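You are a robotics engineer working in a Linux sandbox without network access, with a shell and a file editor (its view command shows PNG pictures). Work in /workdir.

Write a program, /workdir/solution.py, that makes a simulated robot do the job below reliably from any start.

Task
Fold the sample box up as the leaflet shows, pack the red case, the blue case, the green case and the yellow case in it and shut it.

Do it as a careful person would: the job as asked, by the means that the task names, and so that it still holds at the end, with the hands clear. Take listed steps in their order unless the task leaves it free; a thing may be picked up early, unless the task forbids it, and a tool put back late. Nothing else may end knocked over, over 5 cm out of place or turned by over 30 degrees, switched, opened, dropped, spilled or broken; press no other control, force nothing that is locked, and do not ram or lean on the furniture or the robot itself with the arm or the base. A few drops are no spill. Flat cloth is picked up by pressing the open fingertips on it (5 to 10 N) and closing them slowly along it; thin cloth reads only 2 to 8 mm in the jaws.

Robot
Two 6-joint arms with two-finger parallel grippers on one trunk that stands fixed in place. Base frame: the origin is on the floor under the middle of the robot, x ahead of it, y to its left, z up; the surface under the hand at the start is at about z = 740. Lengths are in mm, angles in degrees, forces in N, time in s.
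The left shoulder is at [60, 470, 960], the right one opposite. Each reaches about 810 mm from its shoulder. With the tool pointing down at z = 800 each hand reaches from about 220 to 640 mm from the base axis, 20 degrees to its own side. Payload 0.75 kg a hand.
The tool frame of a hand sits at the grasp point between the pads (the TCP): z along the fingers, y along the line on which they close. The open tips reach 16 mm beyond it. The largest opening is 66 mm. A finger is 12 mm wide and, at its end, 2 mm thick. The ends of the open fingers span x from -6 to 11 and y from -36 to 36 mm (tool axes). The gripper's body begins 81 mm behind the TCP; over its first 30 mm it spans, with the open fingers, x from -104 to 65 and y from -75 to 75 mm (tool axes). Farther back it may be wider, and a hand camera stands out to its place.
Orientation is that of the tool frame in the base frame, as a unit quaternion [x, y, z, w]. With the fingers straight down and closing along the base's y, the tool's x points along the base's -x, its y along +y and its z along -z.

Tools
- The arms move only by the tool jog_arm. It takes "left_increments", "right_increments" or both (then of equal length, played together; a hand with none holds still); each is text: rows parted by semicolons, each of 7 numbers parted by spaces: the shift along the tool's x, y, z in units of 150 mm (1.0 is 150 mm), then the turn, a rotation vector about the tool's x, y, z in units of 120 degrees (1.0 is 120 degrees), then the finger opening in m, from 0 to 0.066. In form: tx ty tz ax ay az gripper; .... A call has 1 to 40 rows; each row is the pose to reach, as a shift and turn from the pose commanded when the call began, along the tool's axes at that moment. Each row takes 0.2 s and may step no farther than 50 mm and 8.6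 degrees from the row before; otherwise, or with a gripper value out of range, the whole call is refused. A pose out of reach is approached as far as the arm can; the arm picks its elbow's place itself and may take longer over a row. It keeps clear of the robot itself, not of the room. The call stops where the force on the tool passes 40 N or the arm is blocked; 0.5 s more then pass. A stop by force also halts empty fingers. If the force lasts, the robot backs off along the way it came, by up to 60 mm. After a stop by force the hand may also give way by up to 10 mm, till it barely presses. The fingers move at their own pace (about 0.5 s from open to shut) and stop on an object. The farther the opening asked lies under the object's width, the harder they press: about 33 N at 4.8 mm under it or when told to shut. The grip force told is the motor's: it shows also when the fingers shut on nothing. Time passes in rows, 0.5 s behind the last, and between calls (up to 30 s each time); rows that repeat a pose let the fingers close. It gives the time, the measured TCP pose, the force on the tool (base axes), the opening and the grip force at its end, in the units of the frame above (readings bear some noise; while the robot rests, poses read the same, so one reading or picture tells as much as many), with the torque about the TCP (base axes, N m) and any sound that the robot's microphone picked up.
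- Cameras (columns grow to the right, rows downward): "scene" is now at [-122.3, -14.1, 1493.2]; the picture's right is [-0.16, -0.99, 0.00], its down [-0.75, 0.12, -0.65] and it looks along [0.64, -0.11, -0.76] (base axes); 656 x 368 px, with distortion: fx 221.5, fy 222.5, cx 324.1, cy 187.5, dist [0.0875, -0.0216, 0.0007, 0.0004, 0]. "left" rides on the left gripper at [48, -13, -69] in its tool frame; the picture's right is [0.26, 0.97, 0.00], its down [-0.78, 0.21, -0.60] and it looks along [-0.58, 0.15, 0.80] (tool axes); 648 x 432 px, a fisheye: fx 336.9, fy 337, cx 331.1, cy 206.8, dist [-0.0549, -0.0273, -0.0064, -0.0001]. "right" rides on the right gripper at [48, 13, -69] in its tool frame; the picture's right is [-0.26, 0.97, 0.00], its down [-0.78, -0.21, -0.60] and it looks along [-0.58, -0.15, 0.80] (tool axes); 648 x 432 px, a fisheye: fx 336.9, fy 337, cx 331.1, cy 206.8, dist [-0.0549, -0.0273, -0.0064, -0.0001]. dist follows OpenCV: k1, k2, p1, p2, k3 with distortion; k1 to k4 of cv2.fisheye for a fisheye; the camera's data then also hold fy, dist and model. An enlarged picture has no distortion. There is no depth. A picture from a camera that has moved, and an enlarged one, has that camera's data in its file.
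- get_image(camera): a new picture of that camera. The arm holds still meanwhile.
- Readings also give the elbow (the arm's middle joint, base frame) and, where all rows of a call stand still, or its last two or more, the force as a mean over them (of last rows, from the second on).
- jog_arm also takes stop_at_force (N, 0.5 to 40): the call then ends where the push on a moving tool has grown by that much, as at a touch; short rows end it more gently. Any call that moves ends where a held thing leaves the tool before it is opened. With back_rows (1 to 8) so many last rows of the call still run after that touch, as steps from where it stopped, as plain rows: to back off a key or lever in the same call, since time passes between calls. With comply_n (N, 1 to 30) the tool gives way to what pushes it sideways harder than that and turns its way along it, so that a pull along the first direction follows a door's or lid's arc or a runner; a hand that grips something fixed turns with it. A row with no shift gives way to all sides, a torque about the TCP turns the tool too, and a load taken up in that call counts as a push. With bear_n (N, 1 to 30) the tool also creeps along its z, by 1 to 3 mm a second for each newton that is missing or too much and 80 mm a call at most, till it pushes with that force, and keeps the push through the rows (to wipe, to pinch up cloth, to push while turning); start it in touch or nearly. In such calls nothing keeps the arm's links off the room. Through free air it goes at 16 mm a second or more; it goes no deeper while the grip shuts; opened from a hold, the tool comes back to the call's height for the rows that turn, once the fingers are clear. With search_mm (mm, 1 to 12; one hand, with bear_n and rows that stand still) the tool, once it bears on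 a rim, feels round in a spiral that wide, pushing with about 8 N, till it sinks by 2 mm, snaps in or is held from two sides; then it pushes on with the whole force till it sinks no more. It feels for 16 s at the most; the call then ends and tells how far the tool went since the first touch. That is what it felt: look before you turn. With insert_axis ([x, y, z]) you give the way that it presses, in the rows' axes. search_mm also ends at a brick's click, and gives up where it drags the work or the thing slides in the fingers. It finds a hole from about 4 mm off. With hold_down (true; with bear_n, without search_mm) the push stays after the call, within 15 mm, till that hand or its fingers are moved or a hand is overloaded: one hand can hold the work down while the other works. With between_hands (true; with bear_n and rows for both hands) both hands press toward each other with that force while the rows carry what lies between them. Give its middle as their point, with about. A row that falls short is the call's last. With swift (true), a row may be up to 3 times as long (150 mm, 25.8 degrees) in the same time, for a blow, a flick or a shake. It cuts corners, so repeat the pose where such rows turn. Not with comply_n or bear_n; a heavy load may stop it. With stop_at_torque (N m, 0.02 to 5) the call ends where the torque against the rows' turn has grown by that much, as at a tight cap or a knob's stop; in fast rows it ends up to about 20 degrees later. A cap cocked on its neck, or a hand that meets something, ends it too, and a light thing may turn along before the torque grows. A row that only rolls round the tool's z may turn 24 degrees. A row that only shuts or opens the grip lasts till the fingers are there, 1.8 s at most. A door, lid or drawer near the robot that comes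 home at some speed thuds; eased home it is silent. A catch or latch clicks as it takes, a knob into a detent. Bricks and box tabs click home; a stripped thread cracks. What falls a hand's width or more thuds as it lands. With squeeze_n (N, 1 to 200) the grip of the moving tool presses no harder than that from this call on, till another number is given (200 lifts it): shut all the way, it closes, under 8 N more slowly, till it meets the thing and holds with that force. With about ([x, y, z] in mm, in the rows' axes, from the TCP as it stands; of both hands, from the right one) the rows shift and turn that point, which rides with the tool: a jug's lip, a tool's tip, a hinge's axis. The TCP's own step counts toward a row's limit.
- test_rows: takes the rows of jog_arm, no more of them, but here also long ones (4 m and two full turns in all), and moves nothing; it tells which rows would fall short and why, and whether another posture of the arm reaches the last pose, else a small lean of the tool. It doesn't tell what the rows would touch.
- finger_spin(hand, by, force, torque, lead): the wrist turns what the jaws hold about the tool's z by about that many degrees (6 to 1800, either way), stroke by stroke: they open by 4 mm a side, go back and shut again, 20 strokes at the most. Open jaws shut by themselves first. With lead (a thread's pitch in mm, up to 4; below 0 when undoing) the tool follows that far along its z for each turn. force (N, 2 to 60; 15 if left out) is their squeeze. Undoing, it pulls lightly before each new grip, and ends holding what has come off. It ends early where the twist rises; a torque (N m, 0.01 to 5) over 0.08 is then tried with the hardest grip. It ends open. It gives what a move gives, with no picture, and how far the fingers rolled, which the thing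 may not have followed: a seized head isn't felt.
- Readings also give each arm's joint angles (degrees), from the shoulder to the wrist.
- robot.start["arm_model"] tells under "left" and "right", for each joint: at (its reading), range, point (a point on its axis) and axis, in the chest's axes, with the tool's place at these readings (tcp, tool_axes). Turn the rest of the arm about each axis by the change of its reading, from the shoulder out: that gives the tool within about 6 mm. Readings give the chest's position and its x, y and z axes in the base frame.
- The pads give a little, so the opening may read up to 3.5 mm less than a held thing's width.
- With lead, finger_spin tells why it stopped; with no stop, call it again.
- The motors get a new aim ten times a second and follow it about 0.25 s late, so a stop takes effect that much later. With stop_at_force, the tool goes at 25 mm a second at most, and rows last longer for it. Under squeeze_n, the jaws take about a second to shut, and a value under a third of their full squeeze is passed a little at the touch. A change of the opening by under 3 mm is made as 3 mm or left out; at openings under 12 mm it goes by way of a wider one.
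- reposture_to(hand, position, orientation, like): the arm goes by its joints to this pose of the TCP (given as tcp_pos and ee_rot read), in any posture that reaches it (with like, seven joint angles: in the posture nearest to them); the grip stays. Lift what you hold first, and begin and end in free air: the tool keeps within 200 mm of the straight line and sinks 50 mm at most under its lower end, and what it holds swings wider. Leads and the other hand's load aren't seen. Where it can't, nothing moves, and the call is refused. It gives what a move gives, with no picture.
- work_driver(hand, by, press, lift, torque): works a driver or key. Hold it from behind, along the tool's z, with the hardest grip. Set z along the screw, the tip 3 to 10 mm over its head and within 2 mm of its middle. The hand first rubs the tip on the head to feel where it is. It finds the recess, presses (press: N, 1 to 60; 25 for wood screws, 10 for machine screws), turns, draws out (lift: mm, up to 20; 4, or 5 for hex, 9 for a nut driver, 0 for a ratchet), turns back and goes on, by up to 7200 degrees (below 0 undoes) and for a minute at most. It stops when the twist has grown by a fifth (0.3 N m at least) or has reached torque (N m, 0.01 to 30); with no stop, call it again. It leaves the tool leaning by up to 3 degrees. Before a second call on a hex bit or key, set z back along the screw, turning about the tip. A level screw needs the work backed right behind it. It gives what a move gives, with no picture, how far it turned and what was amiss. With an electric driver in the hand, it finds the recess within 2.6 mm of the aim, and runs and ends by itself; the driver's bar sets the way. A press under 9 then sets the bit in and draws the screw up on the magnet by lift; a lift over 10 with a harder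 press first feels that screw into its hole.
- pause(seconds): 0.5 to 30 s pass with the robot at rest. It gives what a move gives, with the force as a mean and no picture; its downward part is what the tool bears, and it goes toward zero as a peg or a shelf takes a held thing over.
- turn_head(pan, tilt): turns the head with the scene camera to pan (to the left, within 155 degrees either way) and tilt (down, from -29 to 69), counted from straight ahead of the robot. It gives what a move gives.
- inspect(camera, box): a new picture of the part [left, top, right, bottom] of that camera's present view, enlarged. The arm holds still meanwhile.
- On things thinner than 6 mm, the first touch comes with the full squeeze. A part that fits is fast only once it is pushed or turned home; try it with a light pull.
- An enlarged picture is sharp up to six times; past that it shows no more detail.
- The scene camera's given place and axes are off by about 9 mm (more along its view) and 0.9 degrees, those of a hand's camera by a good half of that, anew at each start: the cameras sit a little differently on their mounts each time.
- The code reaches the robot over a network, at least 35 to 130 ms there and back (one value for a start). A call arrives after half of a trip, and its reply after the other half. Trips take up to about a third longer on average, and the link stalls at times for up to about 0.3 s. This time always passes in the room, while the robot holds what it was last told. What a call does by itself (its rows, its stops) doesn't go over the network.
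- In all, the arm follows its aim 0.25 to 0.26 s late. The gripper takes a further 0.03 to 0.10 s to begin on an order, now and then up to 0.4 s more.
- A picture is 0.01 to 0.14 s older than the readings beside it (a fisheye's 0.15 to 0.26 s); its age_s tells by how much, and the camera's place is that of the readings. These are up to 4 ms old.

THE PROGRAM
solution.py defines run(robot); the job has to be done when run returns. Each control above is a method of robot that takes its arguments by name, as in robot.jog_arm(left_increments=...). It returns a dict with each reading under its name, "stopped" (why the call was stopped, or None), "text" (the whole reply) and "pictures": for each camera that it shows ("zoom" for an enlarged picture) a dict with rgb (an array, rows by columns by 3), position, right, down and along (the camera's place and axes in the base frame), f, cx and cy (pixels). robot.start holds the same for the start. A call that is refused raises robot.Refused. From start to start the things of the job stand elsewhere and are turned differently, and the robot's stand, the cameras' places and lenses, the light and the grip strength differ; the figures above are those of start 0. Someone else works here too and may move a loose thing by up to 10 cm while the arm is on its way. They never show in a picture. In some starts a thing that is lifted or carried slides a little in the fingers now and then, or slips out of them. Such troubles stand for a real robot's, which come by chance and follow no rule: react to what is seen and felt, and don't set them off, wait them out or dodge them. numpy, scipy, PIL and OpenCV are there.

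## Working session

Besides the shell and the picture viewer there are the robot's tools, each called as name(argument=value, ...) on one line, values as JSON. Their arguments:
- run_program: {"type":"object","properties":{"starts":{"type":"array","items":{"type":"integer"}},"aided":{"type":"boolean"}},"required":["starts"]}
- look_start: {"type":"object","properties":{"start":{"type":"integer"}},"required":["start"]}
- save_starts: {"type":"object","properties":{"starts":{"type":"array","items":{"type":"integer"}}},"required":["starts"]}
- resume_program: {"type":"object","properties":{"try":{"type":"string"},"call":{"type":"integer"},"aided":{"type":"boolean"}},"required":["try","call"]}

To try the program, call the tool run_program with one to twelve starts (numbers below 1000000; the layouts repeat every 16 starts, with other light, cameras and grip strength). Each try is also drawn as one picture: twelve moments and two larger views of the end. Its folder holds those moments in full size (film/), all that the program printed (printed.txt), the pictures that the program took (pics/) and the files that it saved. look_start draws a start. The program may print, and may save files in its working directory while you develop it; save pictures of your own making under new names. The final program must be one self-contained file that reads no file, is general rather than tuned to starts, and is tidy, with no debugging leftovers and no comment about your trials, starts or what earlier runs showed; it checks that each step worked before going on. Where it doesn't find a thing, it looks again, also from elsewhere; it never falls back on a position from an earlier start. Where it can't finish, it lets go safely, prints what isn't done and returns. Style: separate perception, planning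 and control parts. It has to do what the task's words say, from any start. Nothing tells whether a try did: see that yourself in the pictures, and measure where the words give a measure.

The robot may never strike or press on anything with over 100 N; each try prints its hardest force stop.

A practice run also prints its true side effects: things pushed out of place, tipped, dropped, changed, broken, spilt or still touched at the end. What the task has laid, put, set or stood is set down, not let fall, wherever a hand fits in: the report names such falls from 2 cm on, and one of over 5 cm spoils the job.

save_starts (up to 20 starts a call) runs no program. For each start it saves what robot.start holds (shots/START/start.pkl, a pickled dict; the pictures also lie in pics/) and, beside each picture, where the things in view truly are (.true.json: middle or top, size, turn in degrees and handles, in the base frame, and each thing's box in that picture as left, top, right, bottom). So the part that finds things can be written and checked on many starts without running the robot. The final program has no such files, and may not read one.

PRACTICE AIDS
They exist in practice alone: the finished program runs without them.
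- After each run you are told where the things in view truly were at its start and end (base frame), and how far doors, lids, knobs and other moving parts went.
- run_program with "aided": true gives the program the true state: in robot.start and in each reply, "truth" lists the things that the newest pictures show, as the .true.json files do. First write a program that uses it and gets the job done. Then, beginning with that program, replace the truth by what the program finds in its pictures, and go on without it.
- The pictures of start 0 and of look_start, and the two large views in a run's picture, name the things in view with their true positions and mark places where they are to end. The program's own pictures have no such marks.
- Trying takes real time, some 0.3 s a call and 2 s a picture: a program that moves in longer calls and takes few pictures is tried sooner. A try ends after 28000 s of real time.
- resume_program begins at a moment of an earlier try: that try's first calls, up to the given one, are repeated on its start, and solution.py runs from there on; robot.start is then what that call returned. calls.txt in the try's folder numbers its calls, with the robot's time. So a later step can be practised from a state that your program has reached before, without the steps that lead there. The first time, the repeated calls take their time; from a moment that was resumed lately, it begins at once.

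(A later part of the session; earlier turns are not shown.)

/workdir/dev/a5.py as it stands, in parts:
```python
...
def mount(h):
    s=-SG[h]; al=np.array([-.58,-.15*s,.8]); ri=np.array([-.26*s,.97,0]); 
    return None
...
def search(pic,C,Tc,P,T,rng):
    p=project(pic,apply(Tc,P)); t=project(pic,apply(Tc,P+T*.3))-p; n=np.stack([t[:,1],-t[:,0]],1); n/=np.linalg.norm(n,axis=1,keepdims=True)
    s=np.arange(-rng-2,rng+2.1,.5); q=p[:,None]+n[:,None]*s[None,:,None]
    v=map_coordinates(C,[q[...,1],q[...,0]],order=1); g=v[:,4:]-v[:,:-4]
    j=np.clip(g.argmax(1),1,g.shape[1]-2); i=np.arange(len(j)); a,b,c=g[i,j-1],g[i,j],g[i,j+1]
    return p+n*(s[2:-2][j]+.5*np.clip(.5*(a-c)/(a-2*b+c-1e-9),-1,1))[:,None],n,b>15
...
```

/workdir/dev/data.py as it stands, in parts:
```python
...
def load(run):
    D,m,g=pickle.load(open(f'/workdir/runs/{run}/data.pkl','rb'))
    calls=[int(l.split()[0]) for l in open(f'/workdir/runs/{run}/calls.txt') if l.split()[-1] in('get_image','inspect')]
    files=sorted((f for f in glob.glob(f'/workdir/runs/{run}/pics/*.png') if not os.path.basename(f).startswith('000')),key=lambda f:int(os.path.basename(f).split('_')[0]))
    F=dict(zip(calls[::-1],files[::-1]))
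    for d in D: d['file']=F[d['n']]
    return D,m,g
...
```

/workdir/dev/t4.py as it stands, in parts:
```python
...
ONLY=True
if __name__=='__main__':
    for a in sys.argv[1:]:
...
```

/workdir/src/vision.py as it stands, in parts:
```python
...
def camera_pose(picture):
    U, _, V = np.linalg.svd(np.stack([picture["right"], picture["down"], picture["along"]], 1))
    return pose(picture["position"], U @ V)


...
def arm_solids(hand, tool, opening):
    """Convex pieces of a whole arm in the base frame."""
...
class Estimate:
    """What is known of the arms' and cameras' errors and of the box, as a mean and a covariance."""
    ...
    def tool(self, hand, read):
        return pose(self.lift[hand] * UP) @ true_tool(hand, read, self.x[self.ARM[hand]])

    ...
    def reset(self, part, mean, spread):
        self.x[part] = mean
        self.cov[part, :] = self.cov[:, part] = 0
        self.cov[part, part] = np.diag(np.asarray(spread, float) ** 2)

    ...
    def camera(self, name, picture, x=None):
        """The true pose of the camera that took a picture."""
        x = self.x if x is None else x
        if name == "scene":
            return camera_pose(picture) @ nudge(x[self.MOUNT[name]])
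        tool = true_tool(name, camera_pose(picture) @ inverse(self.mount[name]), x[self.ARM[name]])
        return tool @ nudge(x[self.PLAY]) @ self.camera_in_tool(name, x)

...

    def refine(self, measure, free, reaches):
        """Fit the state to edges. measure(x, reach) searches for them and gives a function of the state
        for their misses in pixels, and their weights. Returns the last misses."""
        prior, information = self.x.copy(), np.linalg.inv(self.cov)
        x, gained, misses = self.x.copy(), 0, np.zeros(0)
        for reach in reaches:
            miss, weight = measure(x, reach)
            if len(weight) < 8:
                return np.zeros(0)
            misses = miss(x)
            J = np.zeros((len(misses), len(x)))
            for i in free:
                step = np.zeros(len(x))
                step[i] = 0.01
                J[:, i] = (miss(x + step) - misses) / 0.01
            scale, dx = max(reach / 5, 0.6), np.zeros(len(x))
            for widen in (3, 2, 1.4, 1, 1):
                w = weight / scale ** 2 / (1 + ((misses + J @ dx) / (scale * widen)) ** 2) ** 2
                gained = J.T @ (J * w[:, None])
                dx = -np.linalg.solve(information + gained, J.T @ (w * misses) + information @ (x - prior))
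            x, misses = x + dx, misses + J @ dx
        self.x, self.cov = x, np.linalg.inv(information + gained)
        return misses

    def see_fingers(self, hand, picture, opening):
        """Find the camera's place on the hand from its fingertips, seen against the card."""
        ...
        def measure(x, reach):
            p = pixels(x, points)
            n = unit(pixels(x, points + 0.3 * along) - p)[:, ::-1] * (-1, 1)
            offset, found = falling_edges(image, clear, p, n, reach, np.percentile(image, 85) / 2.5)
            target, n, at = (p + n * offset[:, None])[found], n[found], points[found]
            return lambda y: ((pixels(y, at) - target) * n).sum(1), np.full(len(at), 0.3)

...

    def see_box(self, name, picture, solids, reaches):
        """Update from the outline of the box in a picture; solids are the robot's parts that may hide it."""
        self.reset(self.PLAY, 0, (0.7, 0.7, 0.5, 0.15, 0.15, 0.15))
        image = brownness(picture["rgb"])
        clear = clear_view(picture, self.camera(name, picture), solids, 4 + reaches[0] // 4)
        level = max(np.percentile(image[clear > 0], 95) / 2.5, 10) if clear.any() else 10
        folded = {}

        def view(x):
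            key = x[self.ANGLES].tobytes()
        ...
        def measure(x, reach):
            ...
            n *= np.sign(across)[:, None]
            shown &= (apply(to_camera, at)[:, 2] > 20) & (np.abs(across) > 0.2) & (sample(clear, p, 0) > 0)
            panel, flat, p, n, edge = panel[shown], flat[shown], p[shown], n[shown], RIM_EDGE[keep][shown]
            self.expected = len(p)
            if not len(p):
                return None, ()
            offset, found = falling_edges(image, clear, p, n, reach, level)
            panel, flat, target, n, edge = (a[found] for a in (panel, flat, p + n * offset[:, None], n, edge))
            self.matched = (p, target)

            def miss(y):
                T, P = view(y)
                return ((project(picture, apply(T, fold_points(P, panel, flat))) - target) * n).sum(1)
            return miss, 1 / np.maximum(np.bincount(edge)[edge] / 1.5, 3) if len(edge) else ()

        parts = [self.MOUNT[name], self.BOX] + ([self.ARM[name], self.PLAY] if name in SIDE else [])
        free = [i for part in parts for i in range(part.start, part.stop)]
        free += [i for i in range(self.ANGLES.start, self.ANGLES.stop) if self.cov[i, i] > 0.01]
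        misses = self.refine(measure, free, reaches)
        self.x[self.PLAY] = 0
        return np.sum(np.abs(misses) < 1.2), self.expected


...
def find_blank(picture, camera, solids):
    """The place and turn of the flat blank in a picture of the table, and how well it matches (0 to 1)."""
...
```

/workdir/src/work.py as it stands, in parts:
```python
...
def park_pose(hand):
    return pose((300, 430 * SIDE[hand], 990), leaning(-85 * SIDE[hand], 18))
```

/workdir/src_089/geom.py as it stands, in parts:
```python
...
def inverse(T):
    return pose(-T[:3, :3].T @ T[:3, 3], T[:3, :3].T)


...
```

View /workdir/runs/099_start4/film.png

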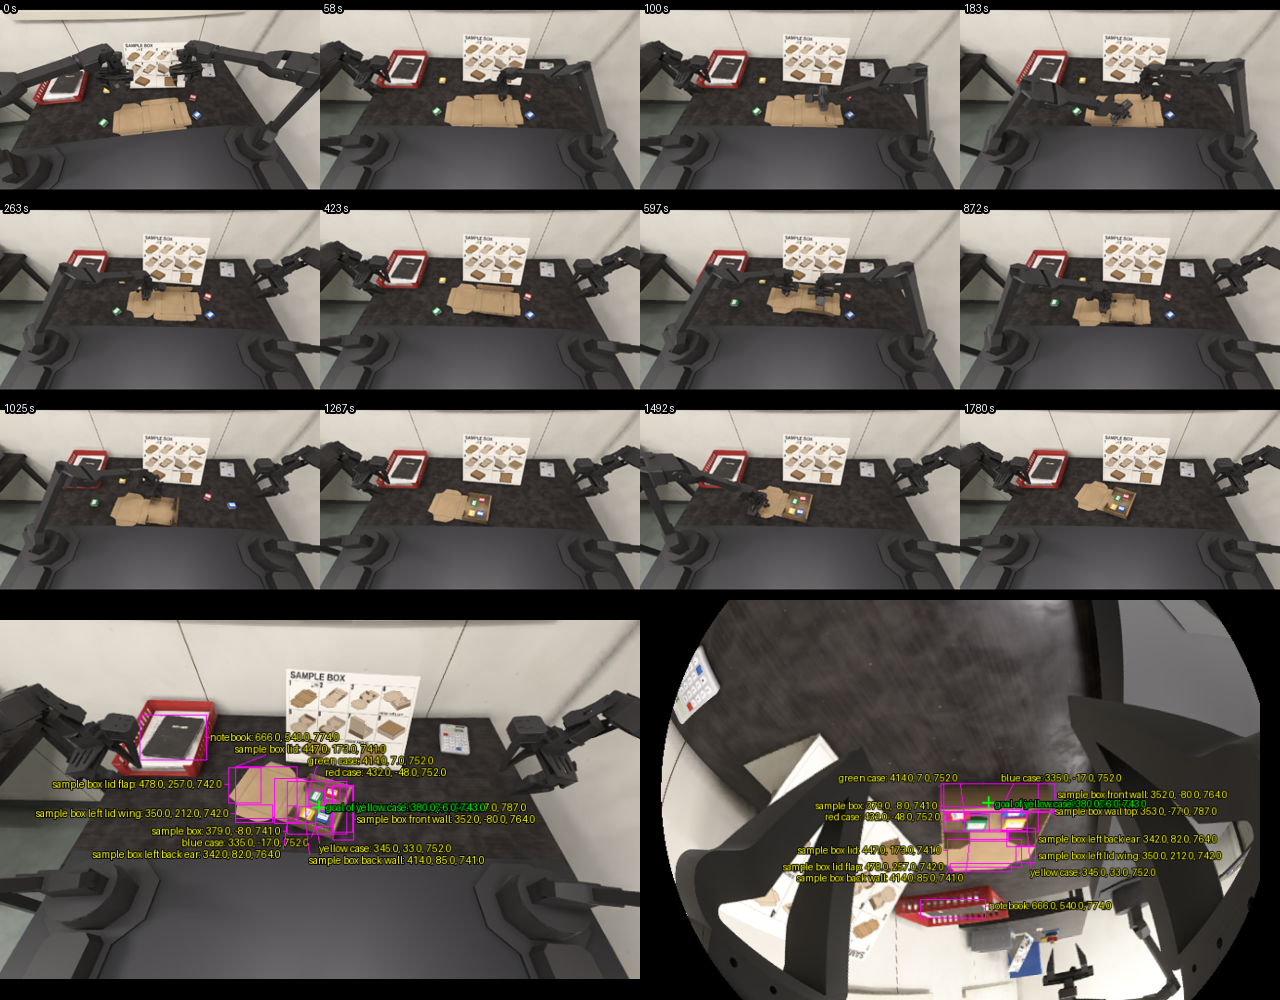

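```bash
cd /workdir; python - <<'E'
import glob,re
rows=[]
for f in sorted(glob.glob('runs/0[89]*/out.txt')):
    L=open(f).read().split('\n'); step=''
    for i,l in enumerate(L):
        if l.startswith('=='): step=l.split()[1]
        if re.match(r'   [lr] tilt tip',l) and ' press tip' in L[i-1]:
            n=lambda s:[float(x) for x in re.findall(r'-?\d+\.?\d*',s)]
            p=n(L[i-1]); t=n(l)
            res=next((m for m in L[i+1:i+5] if m.startswith('sync')),'')
            key='top' if step=='front' else step
            m=re.search(re.escape(key)+r':(-?\d+)(/(-?\d+))?',res); a=int(m.group(3) or m.group(1)) if m else 0
            if step=='front':
                m=re.search(r'inner:(-?\d+)(/(-?\d+))?',res); a+=int(m.group(3) or m.group(1)) if m else 0
            rows.append((a,f[5:-8],step,l[3],p[3],p[5],p[8],p[9],p[10],t[9]))
print(len(rows))
import collections
for r in sorted(rows,key=lambda r:(r[0]>=9,r[4])): print(*r)
E
```

```text
129
5 098_start4 side+ r -0.2 -0.7 23.4 53.7 2.6 25.0
5 086_start3 side+ r -0.1 -1.1 22.8 55.4 7.1 26.2
0 089_start9 side- r -0.1 -1.1 23.2 54.6 6.7 25.7
7 098_start9 side- r -0.1 -0.7 23.0 55.8 9.9 26.1
0 089_start6 side+ r 0.1 -1.1 24.3 55.0 6.5 27.3
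2 090_start7 wing+ l 0.2 -0.6 21.0 54.3 5.5 25.4
5 086_start0 wing+ l 0.4 -2.4 22.4 56.0 8.9 26.4
0 089_start9 side- r 0.4 -1.6 22.6 55.0 5.5 28.1
0 098_start9 side- r 0.5 -1.4 28.0 55.4 7.7 28.5
0 098_start11 side+ r 0.6 -1.0 20.1 55.1 6.3 25.4
7 090_start4 side- r 0.7 -1.9 25.9 54.2 4.4 29.2
0 090_start7 wing+ l 0.9 -1.2 21.9 54.5 4.2 27.3
0 089_start9 side- r 1.0 -1.2 30.5 54.6 6.0 28.9
1 098_start11 side+ r 1.0 -0.9 22.6 54.5 6.2 25.7
0 098_start4 side+ r 1.0 0.3 25.6 54.1 4.2 28.7
0 089_start6 wing- l 1.2 -0.5 27.8 54.0 5.2 26.5
8 089_start6 wing+ l 1.2 -0.6 23.4 54.6 5.4 28.8
7 090_start7 side+ r 1.2 -0.8 25.0 53.7 2.3 29.2
-1 091_start4  r 1.2 -1.5 33.0 56.1 7.9 52.7
0 098_start4 side+ r 1.3 -0.6 21.6 53.0 0.7 27.9
0 089_start9 side- r 1.4 -0.9 31.0 55.4 6.3 28.1
3 089_start1 wing- l 1.5 -0.8 24.9 52.8 0.1 28.8
0 086_start6 wing+ l 1.8 1.5 22.7 55.0 8.1 28.3
0 098_start9 side- r 1.8 -1.4 26.4 55.4 6.3 25.4
0 090_start4 side+ r 1.9 0.4 21.5 54.9 5.2 25.2
0 090_start7 side- r 1.9 -1.6 23.7 55.1 6.6 28.6
0 086_start0 side+ l 2.0 -2.0 23.7 55.4 7.0 27.3
0 089_start1 wing- l 2.1 -0.9 25.1 52.4 0.1 26.0
0 089_start1 wing- l 2.1 -0.8 26.5 53.0 0.0 26.2
3 089_start14 side+ l 2.2 -2.4 18.8 53.5 3.2 27.3
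1 098_start9 side+ r 2.2 -1.1 22.6 52.6 0.4 27.7
4 086_start6 wing+ l 2.3 1.3 24.8 54.9 5.2 28.6
0 086_start6 wing+ l 2.4 1.2 25.4 55.3 6.7 25.3
1 090_start4 side+ r 2.4 -0.8 22.8 54.1 3.8 28.1
0 086_start0 side+ l 2.6 -1.7 24.5 55.4 6.5 25.8
7 089_start9 side+ r 2.8 -0.7 23.4 54.2 3.1 25.4
0 089_start9 side+ r 2.9 -1.0 21.5 53.4 0.3 28.5
4 089_start1 side+ r 3.5 -0.2 24.9 53.6 1.1 29.4
4 089_start14 side- l 3.5 2.0 29.9 54.3 4.0 26.5
8 086_start5 front r 3.7 -3.9 20.3 53.1 0.5 50.4
1 099_start4 wing- l 4.6 -0.4 37.2 53.9 2.7 25.8
1 099_start4 wing- l 4.9 -0.4 36.4 53.4 0.8 27.2
0 086_start6 wing- l 5.3 1.3 35.7 53.8 2.9 24.8
4 086_start3 wing- l 5.8 -0.5 35.7 52.0 0.1 25.8
1 099_start4 wing- l 5.9 -0.4 34.3 53.4 0.4 27.7
0 099_start4 wing- l 6.0 -0.2 36.5 53.6 0.7 27.9
1 099_start4 wing- l 6.5 -0.7 38.5 53.4 1.1 24.8
1 099_start4 wing- l 6.5 -0.6 28.4 53.2 0.4 26.2
1 099_start4 wing- l 6.7 -1.2 32.4 53.2 1.8 26.4
1 099_start4 wing- l 6.8 -2.2 28.0 53.2 0.6 25.2
1 099_start4 wing- l 6.8 -0.5 31.3 54.4 3.1 28.2
1 099_start4 wing- l 7.0 -0.5 37.1 54.4 2.4 28.2
1 099_start4 wing- l 7.2 -0.7 35.1 53.6 1.6 26.4
1 099_start4 wing- l 7.8 -0.9 34.6 53.9 2.8 25.7
17 098_start5 side+ r -2.0 -2.7 21.3 52.8 0.1 47.4
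19 086_start6 side+ r -0.9 -1.2 22.7 54.6 4.7 49.6
19 090_start5 side+ r -0.7 -1.6 20.9 54.3 3.6 49.8
12 086_start5 side+ r -0.5 -4.4 19.8 54.9 6.6 29.4
24 098_start9 side- r -0.2 -0.8 25.1 55.4 6.5 48.0
28 086_start3 wing+ l 0.1 -1.6 22.9 56.4 10.5 47.3
18 089_start1 wing+ l 0.1 -0.2 24.5 55.6 7.8 25.8
20 089_start6 side+ r 0.1 -0.3 22.7 54.7 4.1 49.8
26 090_start7 wing+ l 0.6 -0.7 25.1 54.3 5.4 46.7
20 090_start7 side- r 0.8 -1.3 24.3 55.1 7.1 50.8
30 086_start0 wing+ l 0.9 -2.0 18.6 55.4 6.3 46.1
21 090_start2 side- r 0.9 -0.4 28.7 56.0 8.5 51.5
23 086_start3 side+ r 1.2 -0.8 22.5 55.4 7.4 50.7
12 090_start2 wing+ l 1.2 -0.7 25.3 53.0 0.1 29.5
19 098_start11 side+ r 1.2 -0.7 24.6 55.8 8.8 49.8
11 086_start6 front r 1.3 -1.3 23.9 55.9 8.1 51.9
26 089_start1 wing- l 1.3 -0.7 26.7 53.2 1.2 45.2
22 090_start7 side+ r 1.3 -0.4 21.3 52.1 0.1 47.2
10 082_start2 front r 1.5 -0.7 30.1 56.0 10.1 52.5
10 099_start4 front r 1.6 -1.3 27.3 55.9 8.0 52.7
31 089_start6 wing- l 1.7 -0.6 28.6 53.6 0.6 43.7
29 086_start6 wing+ l 1.8 1.4 25.6 54.9 5.9 45.6
24 090_start4 side- r 1.8 -1.5 26.0 55.1 4.7 49.8
20 098_start4 side+ r 1.8 -0.6 22.0 52.7 0.1 46.2
10 089_start6 wing- l 1.9 -0.5 28.2 52.9 0.1 26.7
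30 089_start6 wing+ l 1.9 -0.6 22.2 54.0 1.7 43.5
10 090_start4 front r 1.9 -1.3 34.7 55.1 7.2 52.0
20 086_start0 side- r 2.0 -0.6 30.8 55.1 5.7 50.8
25 089_start1 side- r 2.0 -0.8 27.1 53.2 0.0 46.4
10 098_start11 front r 2.0 -1.1 24.7 55.1 6.5 51.8
10 089_start1 front r 2.1 -0.8 30.6 55.2 8.0 52.0
21 082_start2 side- r 2.2 -1.0 28.2 56.0 9.1 51.5
21 089_start14 side+ l 2.2 -0.5 22.3 53.7 1.2 49.1
16 089_start6 flap l 2.2 -0.7 29.7 56.1 10.9 27.6
18 090_start4 side+ r 2.2 -0.5 23.9 53.2 1.9 47.9
19 090_start5 side- r 2.2 -0.6 23.8 53.4 0.2 49.2
20 086_start0 side+ l 2.5 -1.8 25.4 55.1 7.9 51.0
18 086_start6 side- r 2.5 -1.0 23.9 53.8 4.6 49.1
20 089_start6 side- r 2.5 -0.2 29.9 54.9 5.4 50.5
21 098_start4 side- r 2.5 -1.8 24.7 56.4 8.5 51.3
20 098_start5 side- r 2.5 -0.4 29.7 53.7 0.3 49.5
10 089_start6 front r 2.6 -1.1 28.9 55.7 7.8 51.9
10 089_start9 front r 2.6 -0.6 30.4 56.6 9.7 53.0
23 089_start9 side+ r 2.7 -0.7 22.1 53.4 0.6 46.8
11 080_start2  r 2.8 -0.3 28.6 55.8 8.0 52.0
18 082_start2 side+ l 2.8 -0.6 23.1 53.5 2.8 49.0
14 089_start14 front r 2.8 -0.6 30.0 55.6 8.4 52.1
26 086_start6 flap l 2.9 1.8 33.8 55.9 9.9 48.2
12 098_start5 front r 2.9 -0.7 26.9 54.3 4.5 51.3
23 086_start0 wing- l 3.0 -1.0 25.5 52.5 0.1 44.7
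18 089_start9 side- l 3.0 0.1 28.0 54.2 2.4 48.0
22 089_start14 side- l 3.1 1.9 31.1 54.5 6.2 49.4
10 098_start9 front r 3.1 -0.5 28.8 55.0 7.9 51.1
18 098_start9 side+ r 3.2 -0.8 22.8 52.3 0.0 46.0
18 090_start2 side+ l 3.3 -0.6 23.4 53.0 0.0 48.8
19 098_start11 side- r 3.3 -0.6 28.8 52.8 0.1 48.8
18 086_start5 side- r 3.4 -3.3 19.9 53.1 0.0 48.3
11 098_start4 front r 3.4 -1.5 30.1 54.2 3.0 51.0
25 086_start6 wing- l 3.6 1.4 32.0 53.6 2.4 45.4
25 086_start0 flap l 3.7 -1.4 21.9 55.4 8.6 47.6
25 090_start7 wing- l 3.7 0.1 26.9 54.3 6.0 47.2
25 086_start3 flap l 3.8 -1.3 27.4 53.7 2.6 46.9
18 086_start3 side- r 3.9 -1.6 25.1 53.0 0.1 48.6
13 090_start7 front r 4.1 -0.8 27.4 55.9 9.8 52.1
11 089_start1 side- r 4.5 -0.5 28.2 52.8 0.1 25.6
26 090_start2 flap l 4.7 -0.2 25.2 54.5 6.0 47.2
23 086_start3 wing- l 4.8 -0.6 27.9 52.4 0.0 43.5
24 089_start1 flap l 4.8 -0.5 27.8 53.6 0.6 45.6
26 090_start2 wing- l 4.8 -0.4 28.5 55.2 7.8 48.0
20 089_start1 side+ r 4.9 -0.5 26.4 53.6 1.4 47.2
23 090_start7 flap l 5.0 0.1 29.1 53.2 1.6 45.1
10 090_start2 front r 5.2 -0.3 27.7 53.5 1.9 50.5
12 086_start0 front r 5.3 -0.2 29.7 53.9 4.3 51.0
9 086_start3 front r 5.5 -0.9 33.2 52.0 0.0 47.9
9 090_start5 front r 5.5 -1.0 28.1 52.5 0.0 49.2
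```

```bash
cd /workdir; head -16 runs/098_start4/out.txt | cut -c1-200; head -16 runs/090_start4/out.txt | cut -c1-200; sed -n '505,600p' runs/099_start4/calls.txt | cut -c1-110 | head -5; ls runs/099_start4/pics | sed -n '1,400p' | tr '\n' ' ' | cut -c1-1500
```

```text
blank [328. -96.   0.] 0.8 [303, 50]
fingers 50 0.11
left 1 27 105 [0. 0. 0. 0. 0. 0.] [316.  -92.5   0.5]
left 2 40 221 [0. 0. 0. 0. 0. 0.] [318.8 -92.2   0.5]
left 3 36 168 [0. 0. 0. 0. 0. 0.] [322.4 -91.3  -0.1]
left 4 18 236 [0. 0. 0. 0. 0. 0.] [322.9 -90.8  -0. ]
fingers 57 0.09
right 1 168 181 [0. 0. 0. 0. 0. 0.] [327.  -91.2   0.2]
right 2 95 108 [0. 0. 0. 0. 0. 0.] [327.8 -91.6   0.3]
right 3 109 114 [0. 0. 0. 0. 0. 0.] [330.1 -92.6   0.5]
right 4 146 159 [0. 0. 0. 0. 0. 0.] [330.  -92.5   0.5]
CHECKPOINT survey call 31
== side+ t 54.0
   r press tip [17.6 -2.3  0.3] off [ 1.  -2.3  0.3] F [-0.1 -0.2 25.6] w 54.1 4.2  
   r tilt tip [ 5.1 -3.   9.6] off [-4.9 -3.  -6.2] F [-3.3 -1.4 21.4] w 28.7 0.1  
   r leave tip [19.9 -1.7 14.4] off [ 0.8 -1.7 -1. ] F [-2.2 -1.8  0.4] w 66.0 0.1  
blank [328. -96.   0.] 0.8 [302, 52]
fingers 51 0.13
left 1 79 94 [0. 0. 0. 0. 0. 0.] [320.  -87.7   0.8]
left 2 195 234 [0. 0. 0. 0. 0. 0.] [326.5 -92.4   0.3]
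left 3 155 182 [0. 0. 0. 0. 0. 0.] [324.5 -92.8   0.7]
left 4 201 235 [0. 0. 0. 0. 0. 0.] [324.6 -92.8   0.7]
fingers 56 0.1
right 1 170 178 [0. 0. 0. 0. 0. 0.] [327.9 -92.4   0.9]
right 2 98 108 [0. 0. 0. 0. 0. 0.] [328.6 -92.7   1. ]
right 3 108 116 [0. 0. 0. 0. 0. 0.] [329.1 -93.7   1. ]
right 4 141 160 [0. 0. 0. 0. 0. 0.] [328.5 -93.9   1. ]
CHECKPOINT survey call 29
== side+ t 53.7
   r press tip [18.5 -1.3  0.4] off [ 1.9 -1.3  0.4] F [ 2.9  1.7 21.5] w 54.9 5.2  
   r tilt tip [ 3.3 -1.5  8.6] off [-6.6 -1.5 -7.2] F [-4.3 -2.3 23. ] w 25.2 0.1  
   r leave tip [19.2 -0.2 14.5] off [ 0.1 -0.2 -0.9] F [-0.8 -1.1  0.3] w 66.0 0.0  
505 885.1 s inspect
506 891.2 s jog_arm
507 891.3 s inspect
508 891.4 s inspect
509 892.6 s jog_arm
1009_zoom.json 1009_zoom.png 1010_zoom.json 1010_zoom.png 1011_zoom.json 1011_zoom.png 1012_zoom.json 1012_zoom.png 1013_zoom.json 1013_zoom.png 1014_zoom.json 1014_zoom.png 1015_zoom.json 1015_zoom.png 1016_zoom.json 1016_zoom.png 1018_zoom.json 1018_zoom.png 1019_zoom.json 1019_zoom.png 1030_zoom.json 1030_zoom.png 1031_zoom.json 1031_zoom.png 1032_zoom.json 1032_zoom.png 1033_zoom.json 1033_zoom.png 1034_zoom.json 1034_zoom.png 1035_zoom.json 1035_zoom.png 1036_zoom.json 1036_zoom.png 1037_zoom.json 1037_zoom.png 1039_zoom.json 1039_zoom.png 1040_zoom.json 1040_zoom.png 1050_zoom.json 1050_zoom.png 1051_zoom.json 1051_zoom.png 1052_zoom.json 1052_zoom.png 1053_zoom.json 1053_zoom.png 1054_zoom.json 1054_zoom.png 1055_zoom.json 1055_zoom.png 1056_zoom.json 1056_zoom.png 1057_zoom.json 1057_zoom.png 1059_zoom.json 1059_zoom.png 1060_zoom.json 1060_zoom.png 1068_zoom.json 1068_zoom.png 1069_zoom.json 1069_zoom.png 1070_zoom.json 1070_zoom.png 1071_zoom.json 1071_zoom.png 1072_zoom.json 1072_zoom.png 1073_zoom.json 1073_zoom.png 1074_zoom.json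 1074_zoom.png 1075_zoom.json 1075_zoom.png 1078_zoom.json 1078_zoom.png 1079_zoom.json 1079_zoom.png 1088_zoom.json 1088_zoom.png 1089_zoom.json 1089_zoom.png 1090_zoom.json 1090_zoom.png 1091_zoom.json 1091_zoom.png 1092_zoom.json 1092_zoom.png 1093_zoom.json 1093_zoom.png 1094_zoom.json 1094_zoom.png 1095_zoom.json 1095_zoom.png 555_zoom.json 555_zoom.png 557_zoom.json 557_zoom.png 558_zoom.json 558_zoom.png 565_zoom.json 565_zoom.png 
```

```bash
cd /workdir; ls runs/098_start4/pics | sort -n | head -50 | tr '\n' ' '; head -32 runs/098_start4/calls.txt | tr '\n' ';'; cat runs/098_start4/pics/$(ls runs/098_start4/pics | grep left.json | sort -n | sed -n 3p); for f in runs/0[89]*/out.txt; do grep -E "^(left|right) [1-4] " $f | awk -v f=$f '{s=s" "$3"/"$4} END{if(s)print f,s}'; done
```

```text
000_left.json 000_left.png 000_right.json 000_right.png 000_scene.json 000_scene.png 005_scene.json 005_scene.png 006_zoom.json 006_zoom.png 007_zoom.json 007_zoom.png 009_left.json 009_left.png 012_left.json 012_left.png 015_left.json 015_left.png 017_left.json 017_left.png 020_left.json 020_left.png 024_right.json 024_right.png 026_right.json 026_right.png 029_right.json 029_right.png 031_right.json 031_right.png 034_right.json 034_right.png 036_zoom.json 036_zoom.png 037_zoom.json 037_zoom.png 038_zoom.json 038_zoom.png 041_zoom.json 041_zoom.png 042_zoom.json 042_zoom.png 052_zoom.json 052_zoom.png 053_zoom.json 053_zoom.png 054_zoom.json 054_zoom.png 055_zoom.json 055_zoom.png 1 2.6 s reposture_to;2 5.2 s reposture_to;3 6.3 s turn_head;4 6.4 s get_image;5 6.7 s inspect;6 6.9 s inspect;7 11.0 s jog_arm;8 11.1 s get_image;9 14.7 s jog_arm;10 14.8 s get_image;11 20.7 s jog_arm;12 20.8 s get_image;13 24.3 s jog_arm;14 24.4 s get_image;15 27.0 s jog_arm;16 27.1 s get_image;17 30.8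 s jog_arm;18 34.0 s jog_arm;19 34.1 s get_image;20 37.7 s jog_arm;21 37.8 s get_image;22 43.7 s jog_arm;23 43.8 s get_image;24 47.3 s jog_arm;25 47.4 s get_image;26 50.3 s jog_arm;27 50.3 s get_image;28 54.0 s jog_arm;29 54.1 s inspect;30 54.3 s inspect;31 54.4 s inspect;32 58.5 s jog_arm;{"position": [266.6, -60.6, 928.0], "right": [-0.1751, 0.9714, -0.1603], "down": [0.746, 0.2372, 0.6222], "along": [0.6425, -0.0105, -0.7662], "f": 336.9, "cx": 331.1, "cy": 206.8, "fy": 337.0, "dist": [-0.0549, -0.0273, -0.0064, -0.0001], "model": "fisheye", "age_s": 0.243}runs/086_start0/out.txt  148/173 136/181 91/96 156/197 117/127 162/211 135/158 103/116
runs/086_start3/out.txt  82/88 128/180 83/118 170/228 126/150 134/159 159/187 116/133
runs/086_start5/out.txt  158/175 166/209 66/73 149/168 200/204 173/197 122/143 155/168
runs/086_start6/out.txt  135/160 144/196 53/54 150/185 198/203 178/209 135/153 176/187
runs/089_start1/out.txt  192/215 178/211 99/106 152/173 215/249 176/190 176/196 203/214
runs/089_start14/out.txt  91/95 186/223 129/158 179/214 179/187 148/191 219/251 139/157
runs/089_start6/out.txt  131/153 145/193 28/54 150/185 199/203 175/207 125/152 176/187
runs/089_start9/out.txt  96/104 175/250 112/154 170/224 120/132 105/126 163/174 175/206
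runs/090_start2/out.txt  98/102 148/191 102/108 162/198 161/170 197/234 166/189 180/202
runs/090_start4/out.txt  79/94 195/234 155/182 201/235 170/178 98/108 108/116 141/160
runs/090_start5/out.txt  164/176 170/209 68/75 143/168 193/201 177/199 124/144 156/168
runs/090_start7/out.txt  100/116 182/241 157/190 183/250 180/185 136/157 150/176 135/164
runs/098_start11/out.txt  85/89 169/199 104/112 206/225 71/76 138/149 111/118 113/127
runs/098_start4/out.txt  27/105 40/221 36/168 18/236 168/181 95/108 109/114 146/159
runs/098_start5/out.txt  160/174 172/208 71/77 145/170 197/203 178/200 124/143 157/167
runs/098_start9/out.txt  95/101 186/253 112/153 167/222 122/133 114/146 157/170 166/202
```

```bash
cd /workdir; python - <<'E'
import cv2,numpy as np
ims=[cv2.imread(f'runs/098_start4/pics/{n}_left.png') for n in ('009','012','015','017')]+[cv2.imread(f'runs/090_start4/pics/{n}') for n in sorted(f for f in __import__('os').listdir('runs/090_start4/pics') if f.endswith('left.png') and len(f)==12)[1:3]]
cv2.imwrite('s.png',np.vstack([np.hstack(ims[i:i+2]) for i in (0,2,4)]))
E
cat dev/data.py
```

```text
import pickle,sys,os,glob,json
sys.path.insert(0,'/workdir/src')
from skills import *
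np.set_printoptions(precision=1, suppress=True, linewidth=170)
@functools.cache
def load(run):
    D,m,g=pickle.load(open(f'/workdir/runs/{run}/data.pkl','rb'))
    calls=[int(l.split()[0]) for l in open(f'/workdir/runs/{run}/calls.txt') if l.split()[-1] in('get_image','inspect')]
    files=sorted((f for f in glob.glob(f'/workdir/runs/{run}/pics/*.png') if not os.path.basename(f).startswith('000')),key=lambda f:int(os.path.basename(f).split('_')[0]))
    F=dict(zip(calls[::-1],files[::-1]))
    for d in D: d['file']=F[d['n']]
    return D,m,g
def pic(d):
    return dict(d['pic'],rgb=cv2.imread(d['file'])[...,::-1].copy())
def est_of(run,d):
    e=Estimate.__new__(Estimate); e.x,e.cov,e.mount,e.lift=d['x'].copy(),d['cov'].copy(),load(run)[1],dict.fromkeys(SIDE,0.0); return e
def sheet(ims,path,cols=3,size=(640,420),gamma=1):
    S=[]
    for im in ims:
        s=min(size[0]/im.shape[1],size[1]/im.shape[0]); r=cv2.resize(im,None,fx=s,fy=s,interpolation=cv2.INTER_AREA if s<1 else cv2.INTER_LINEAR)[:size[1],:size[0]]
        o=np.zeros((size[1],size[0],3),'u1'); o[:r.shape[0],:r.shape[1]]=r; S.append(o)
    S+=[S[0]*0]*(-len(S)%cols)
    cv2.imwrite(path,np.vstack([np.hstack(S[i:i+cols]) for i in range(0,len(S),cols)])[...,::-1])
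def label(im,t):
    im=im.copy(); cv2.putText(im,t,(5,22),0,.7,(255,255,0),2); return im
```

View /workdir/s.png

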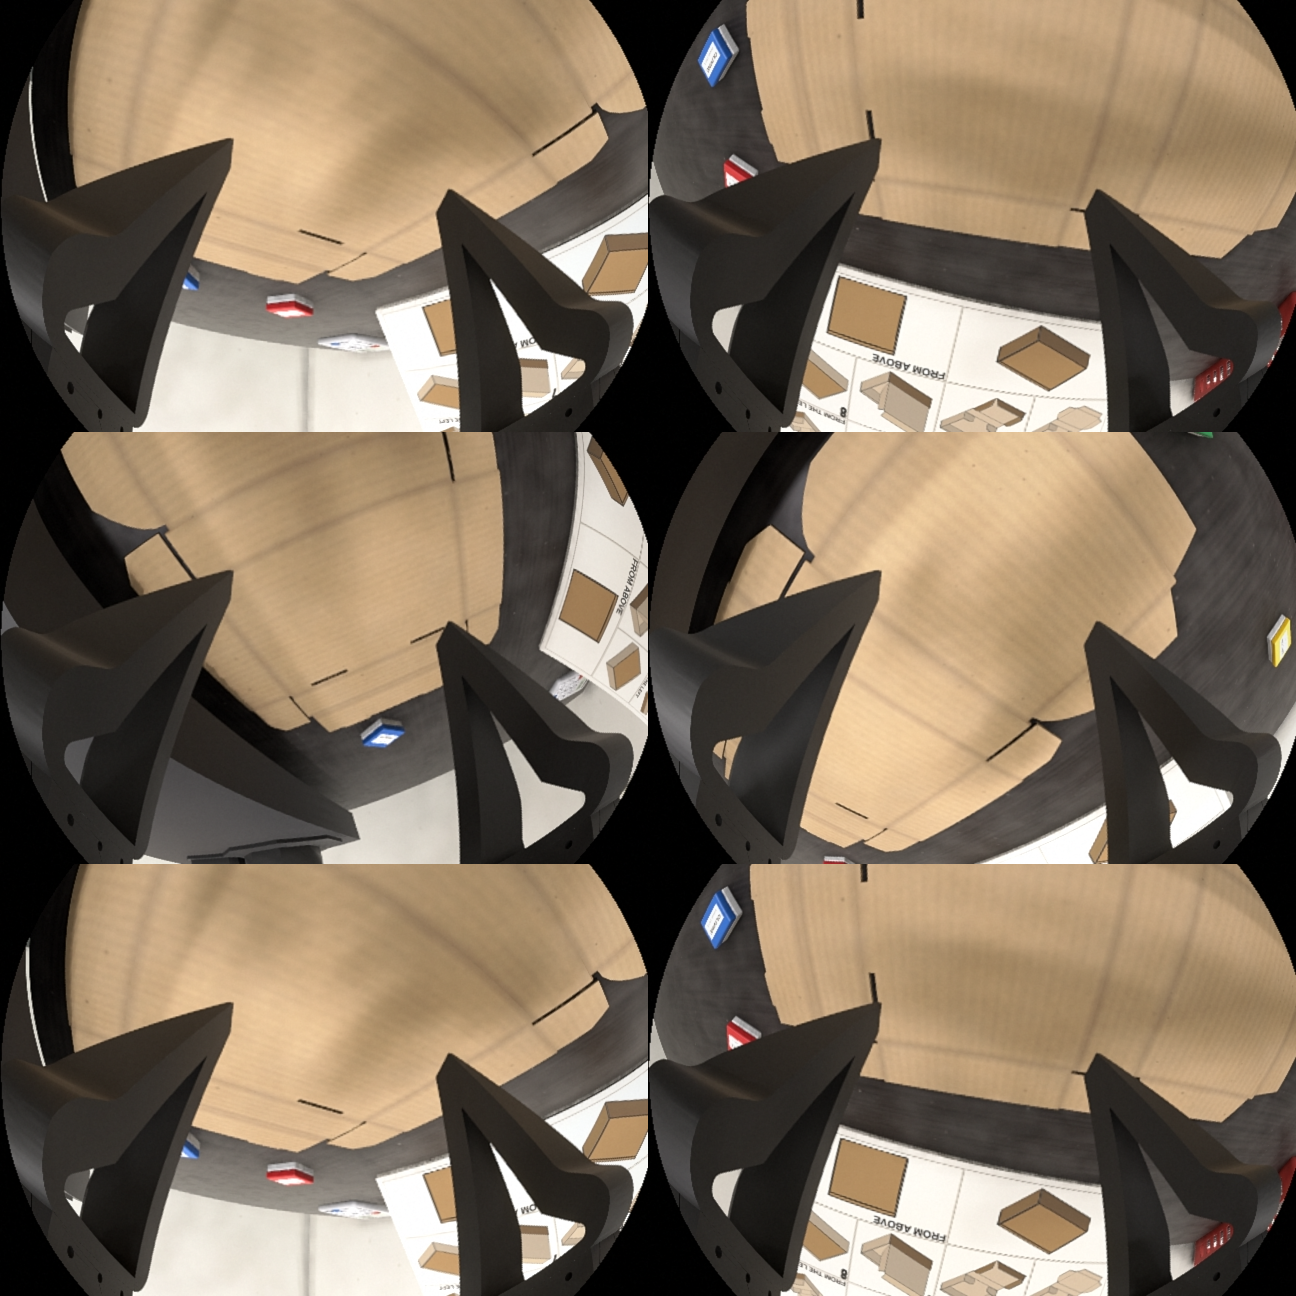

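```bash
cd /workdir; python - <<'E'
p='src/vision.py'; s=open(p).read()
s=s.replace('''    def refine(self, measure, free, reaches):
        """Fit the state to edges. measure(x, reach) searches for them and gives a function of the state
        for their misses in pixels, and their weights. Returns the last misses."""
        prior, information = self.x.copy(), np.linalg.inv(self.cov)
        x, gained, misses = self.x.copy(), 0, np.zeros(0)''','''    def refine(self, measure, free, reaches, offset=0.0):
        """Fit the state to edges, starting at an offset from it. measure(x, reach) searches for them and gives
        a function of the state for their misses in pixels, and their weights. Returns the last misses."""
        prior, information = self.x.copy(), np.linalg.inv(self.cov)
        x, gained, misses = self.x + offset, 0, np.zeros(0)''')
s=s.replace('''    def see_box(self, name, picture, solids, reaches):
        """Update from the outline of the box in a picture; solids are the robot's parts that may hide it."""''','''    def match_box(self, name, picture, solids, reaches):
        """Like see_box, but from one first guess after another till most of the outline fits. If it never does,
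        nothing is changed and the answer is False."""
        x, cov = self.x, self.cov
        offsets = np.random.default_rng(0).multivariate_normal(0 * x, cov, 16)
        best = (0.55, x, cov)
        for offset in (0.0, *offsets):
            self.x, self.cov = x.copy(), cov.copy()
            matched, expected = self.see_box(name, picture, solids, reaches, offset)
            if matched / max(expected, 50) > best[0]:
                best = (matched / max(expected, 50), self.x, self.cov)
            if best[0] > 0.7:
                break
        share, self.x, self.cov = best
        print("   match", name, share)
        return self.x is not x

    def see_box(self, name, picture, solids, reaches, offset=0.0):
        """Update from the outline of the box in a picture; solids are the robot's parts that may hide it.
        Gives how many points of the outline fit, and how many should be seen."""''')
s=s.replace("misses = self.refine(measure, free, reaches)\n","misses = self.refine(measure, free, reaches, offset)\n")
s=s.replace("            self.matched = (p, target)\n","")
open(p,'w').write(s)
E
cat > dev/c1.py <<'E'
from data import *
import time
def rd(f):
    d=json.load(open(f[:-3]+'json')); d={k:(np.array(v) if isinstance(v,list) else v) for k,v in d.items()}
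    d['rgb']=cv2.imread(f)[...,::-1].copy(); return d
def replay(run,new=True):
    P=f'/workdir/runs/{run}/pics/'; fs=sorted((f for f in os.listdir(P) if f.endswith('png')),key=lambda f:int(f.split('_')[0]))
    n=int(run.split('start')[1]); start=pickle.load(open(f'/workdir/shots/{n}/start.pkl','rb'))
    est=Estimate(start)
    reads={h:park_pose(h) for h in SIDE}
    solids=lambda:[s for h in SIDE for s in arm_solids(h,est.tool(h,reads[h]),66)]
    ov=rd(P+next(f for f in fs[3:] if 'scene' in f)); zoom=rd(P+next(f for f in fs if 'zoom' in f))
    place,_=find_blank(ov,est.camera('scene',ov),solids()); est.reset(est.BOX,place,(30,30,5))
    out=[est.see_box('scene',zoom,solids(),(20,14,10,6,4,3,3))]
    for h in SIDE:
        for k,f in enumerate([f for f in fs[3:] if h in f][:5]):
            p=rd(P+f); reads[h]=camera_pose(p)@inverse(est.mount[h])
            if k==0: est.see_fingers(h,p,66); continue
            R=(40,30,20,12,8,5,3,3) if k<3 else (16,10,6,3,3)
            out.append(est.match_box(h,p,solids(),R) if new else est.see_box(h,p,solids(),R))
        reads[h]=park_pose(h)
    return est,out
if __name__=='__main__':
  import builtins; S=[]; pr=print; builtins.print=lambda *a:S.append(round(a[2],2))
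  for run in sys.argv[1:]:
    t=time.time(); S.clear(); est,out=replay(run)
    pr(run,np.array(S).tolist(),est.x[est.BOX],est.x[:9],'%.0fs'%(time.time()-t))
E
cd dev; python c1.py 098_start4 090_start4 089_start6 086_start6 089_start9 098_start9 086_start3
```

```text
098_start4 [0.81, 0.85, 0.91, 0.87, 0.96, 0.92, 0.94, 0.9] [328.4 -93.2   1. ] [-1.6  1.1 -0.9  4.7 -1.7  2.6 -0.5 -1.8  2.6] 2s
090_start4 [0.87, 0.84, 0.87, 0.86, 0.94, 0.92, 0.94, 0.89] [328.5 -93.8   1. ] [-1.7  1.4 -1.1  4.7 -1.7  2.5 -0.6 -1.9  3.8] 1s
089_start6 [0.86, 0.76, 0.98, 0.8, 0.99, 0.86, 0.82, 0.94] [413.1 -73.6  29.3] [-0.8  0.6 -0.6  2.4 -0.6  0.5 -0.4 -1.3  2.6] 1s
086_start6 [0.84, 0.74, 0.96, 0.82, 0.98, 0.86, 0.88, 0.94] [413.2 -73.5  29.4] [-0.8  0.7 -0.9  2.3 -0.4  0.5 -0.4 -1.   2.2] 1s
089_start9 [0.55, 0.55, 0.55, 0.55, 0.55, 0.55, 0.55, 0.55] [ 454.5  156.1 -178.2] [0. 0. 0. 0. 0. 0. 0. 0. 0.] 12s
098_start9 [0.55, 0.55, 0.55, 0.55, 0.55, 0.55, 0.55, 0.55] [ 454.9  157.4 -178.3] [0. 0. 0. 0. 0. 0. 0. 0. 0.] 12s
086_start3 [0.93, 0.72, 0.71, 0.76, 0.86, 0.85, 0.88, 0.88] [324.8 -64.8  13.1] [-0.9  0.6 -0.4  4.6 -1.  -0.2 -0.2 -1.   0.1] 1s
```

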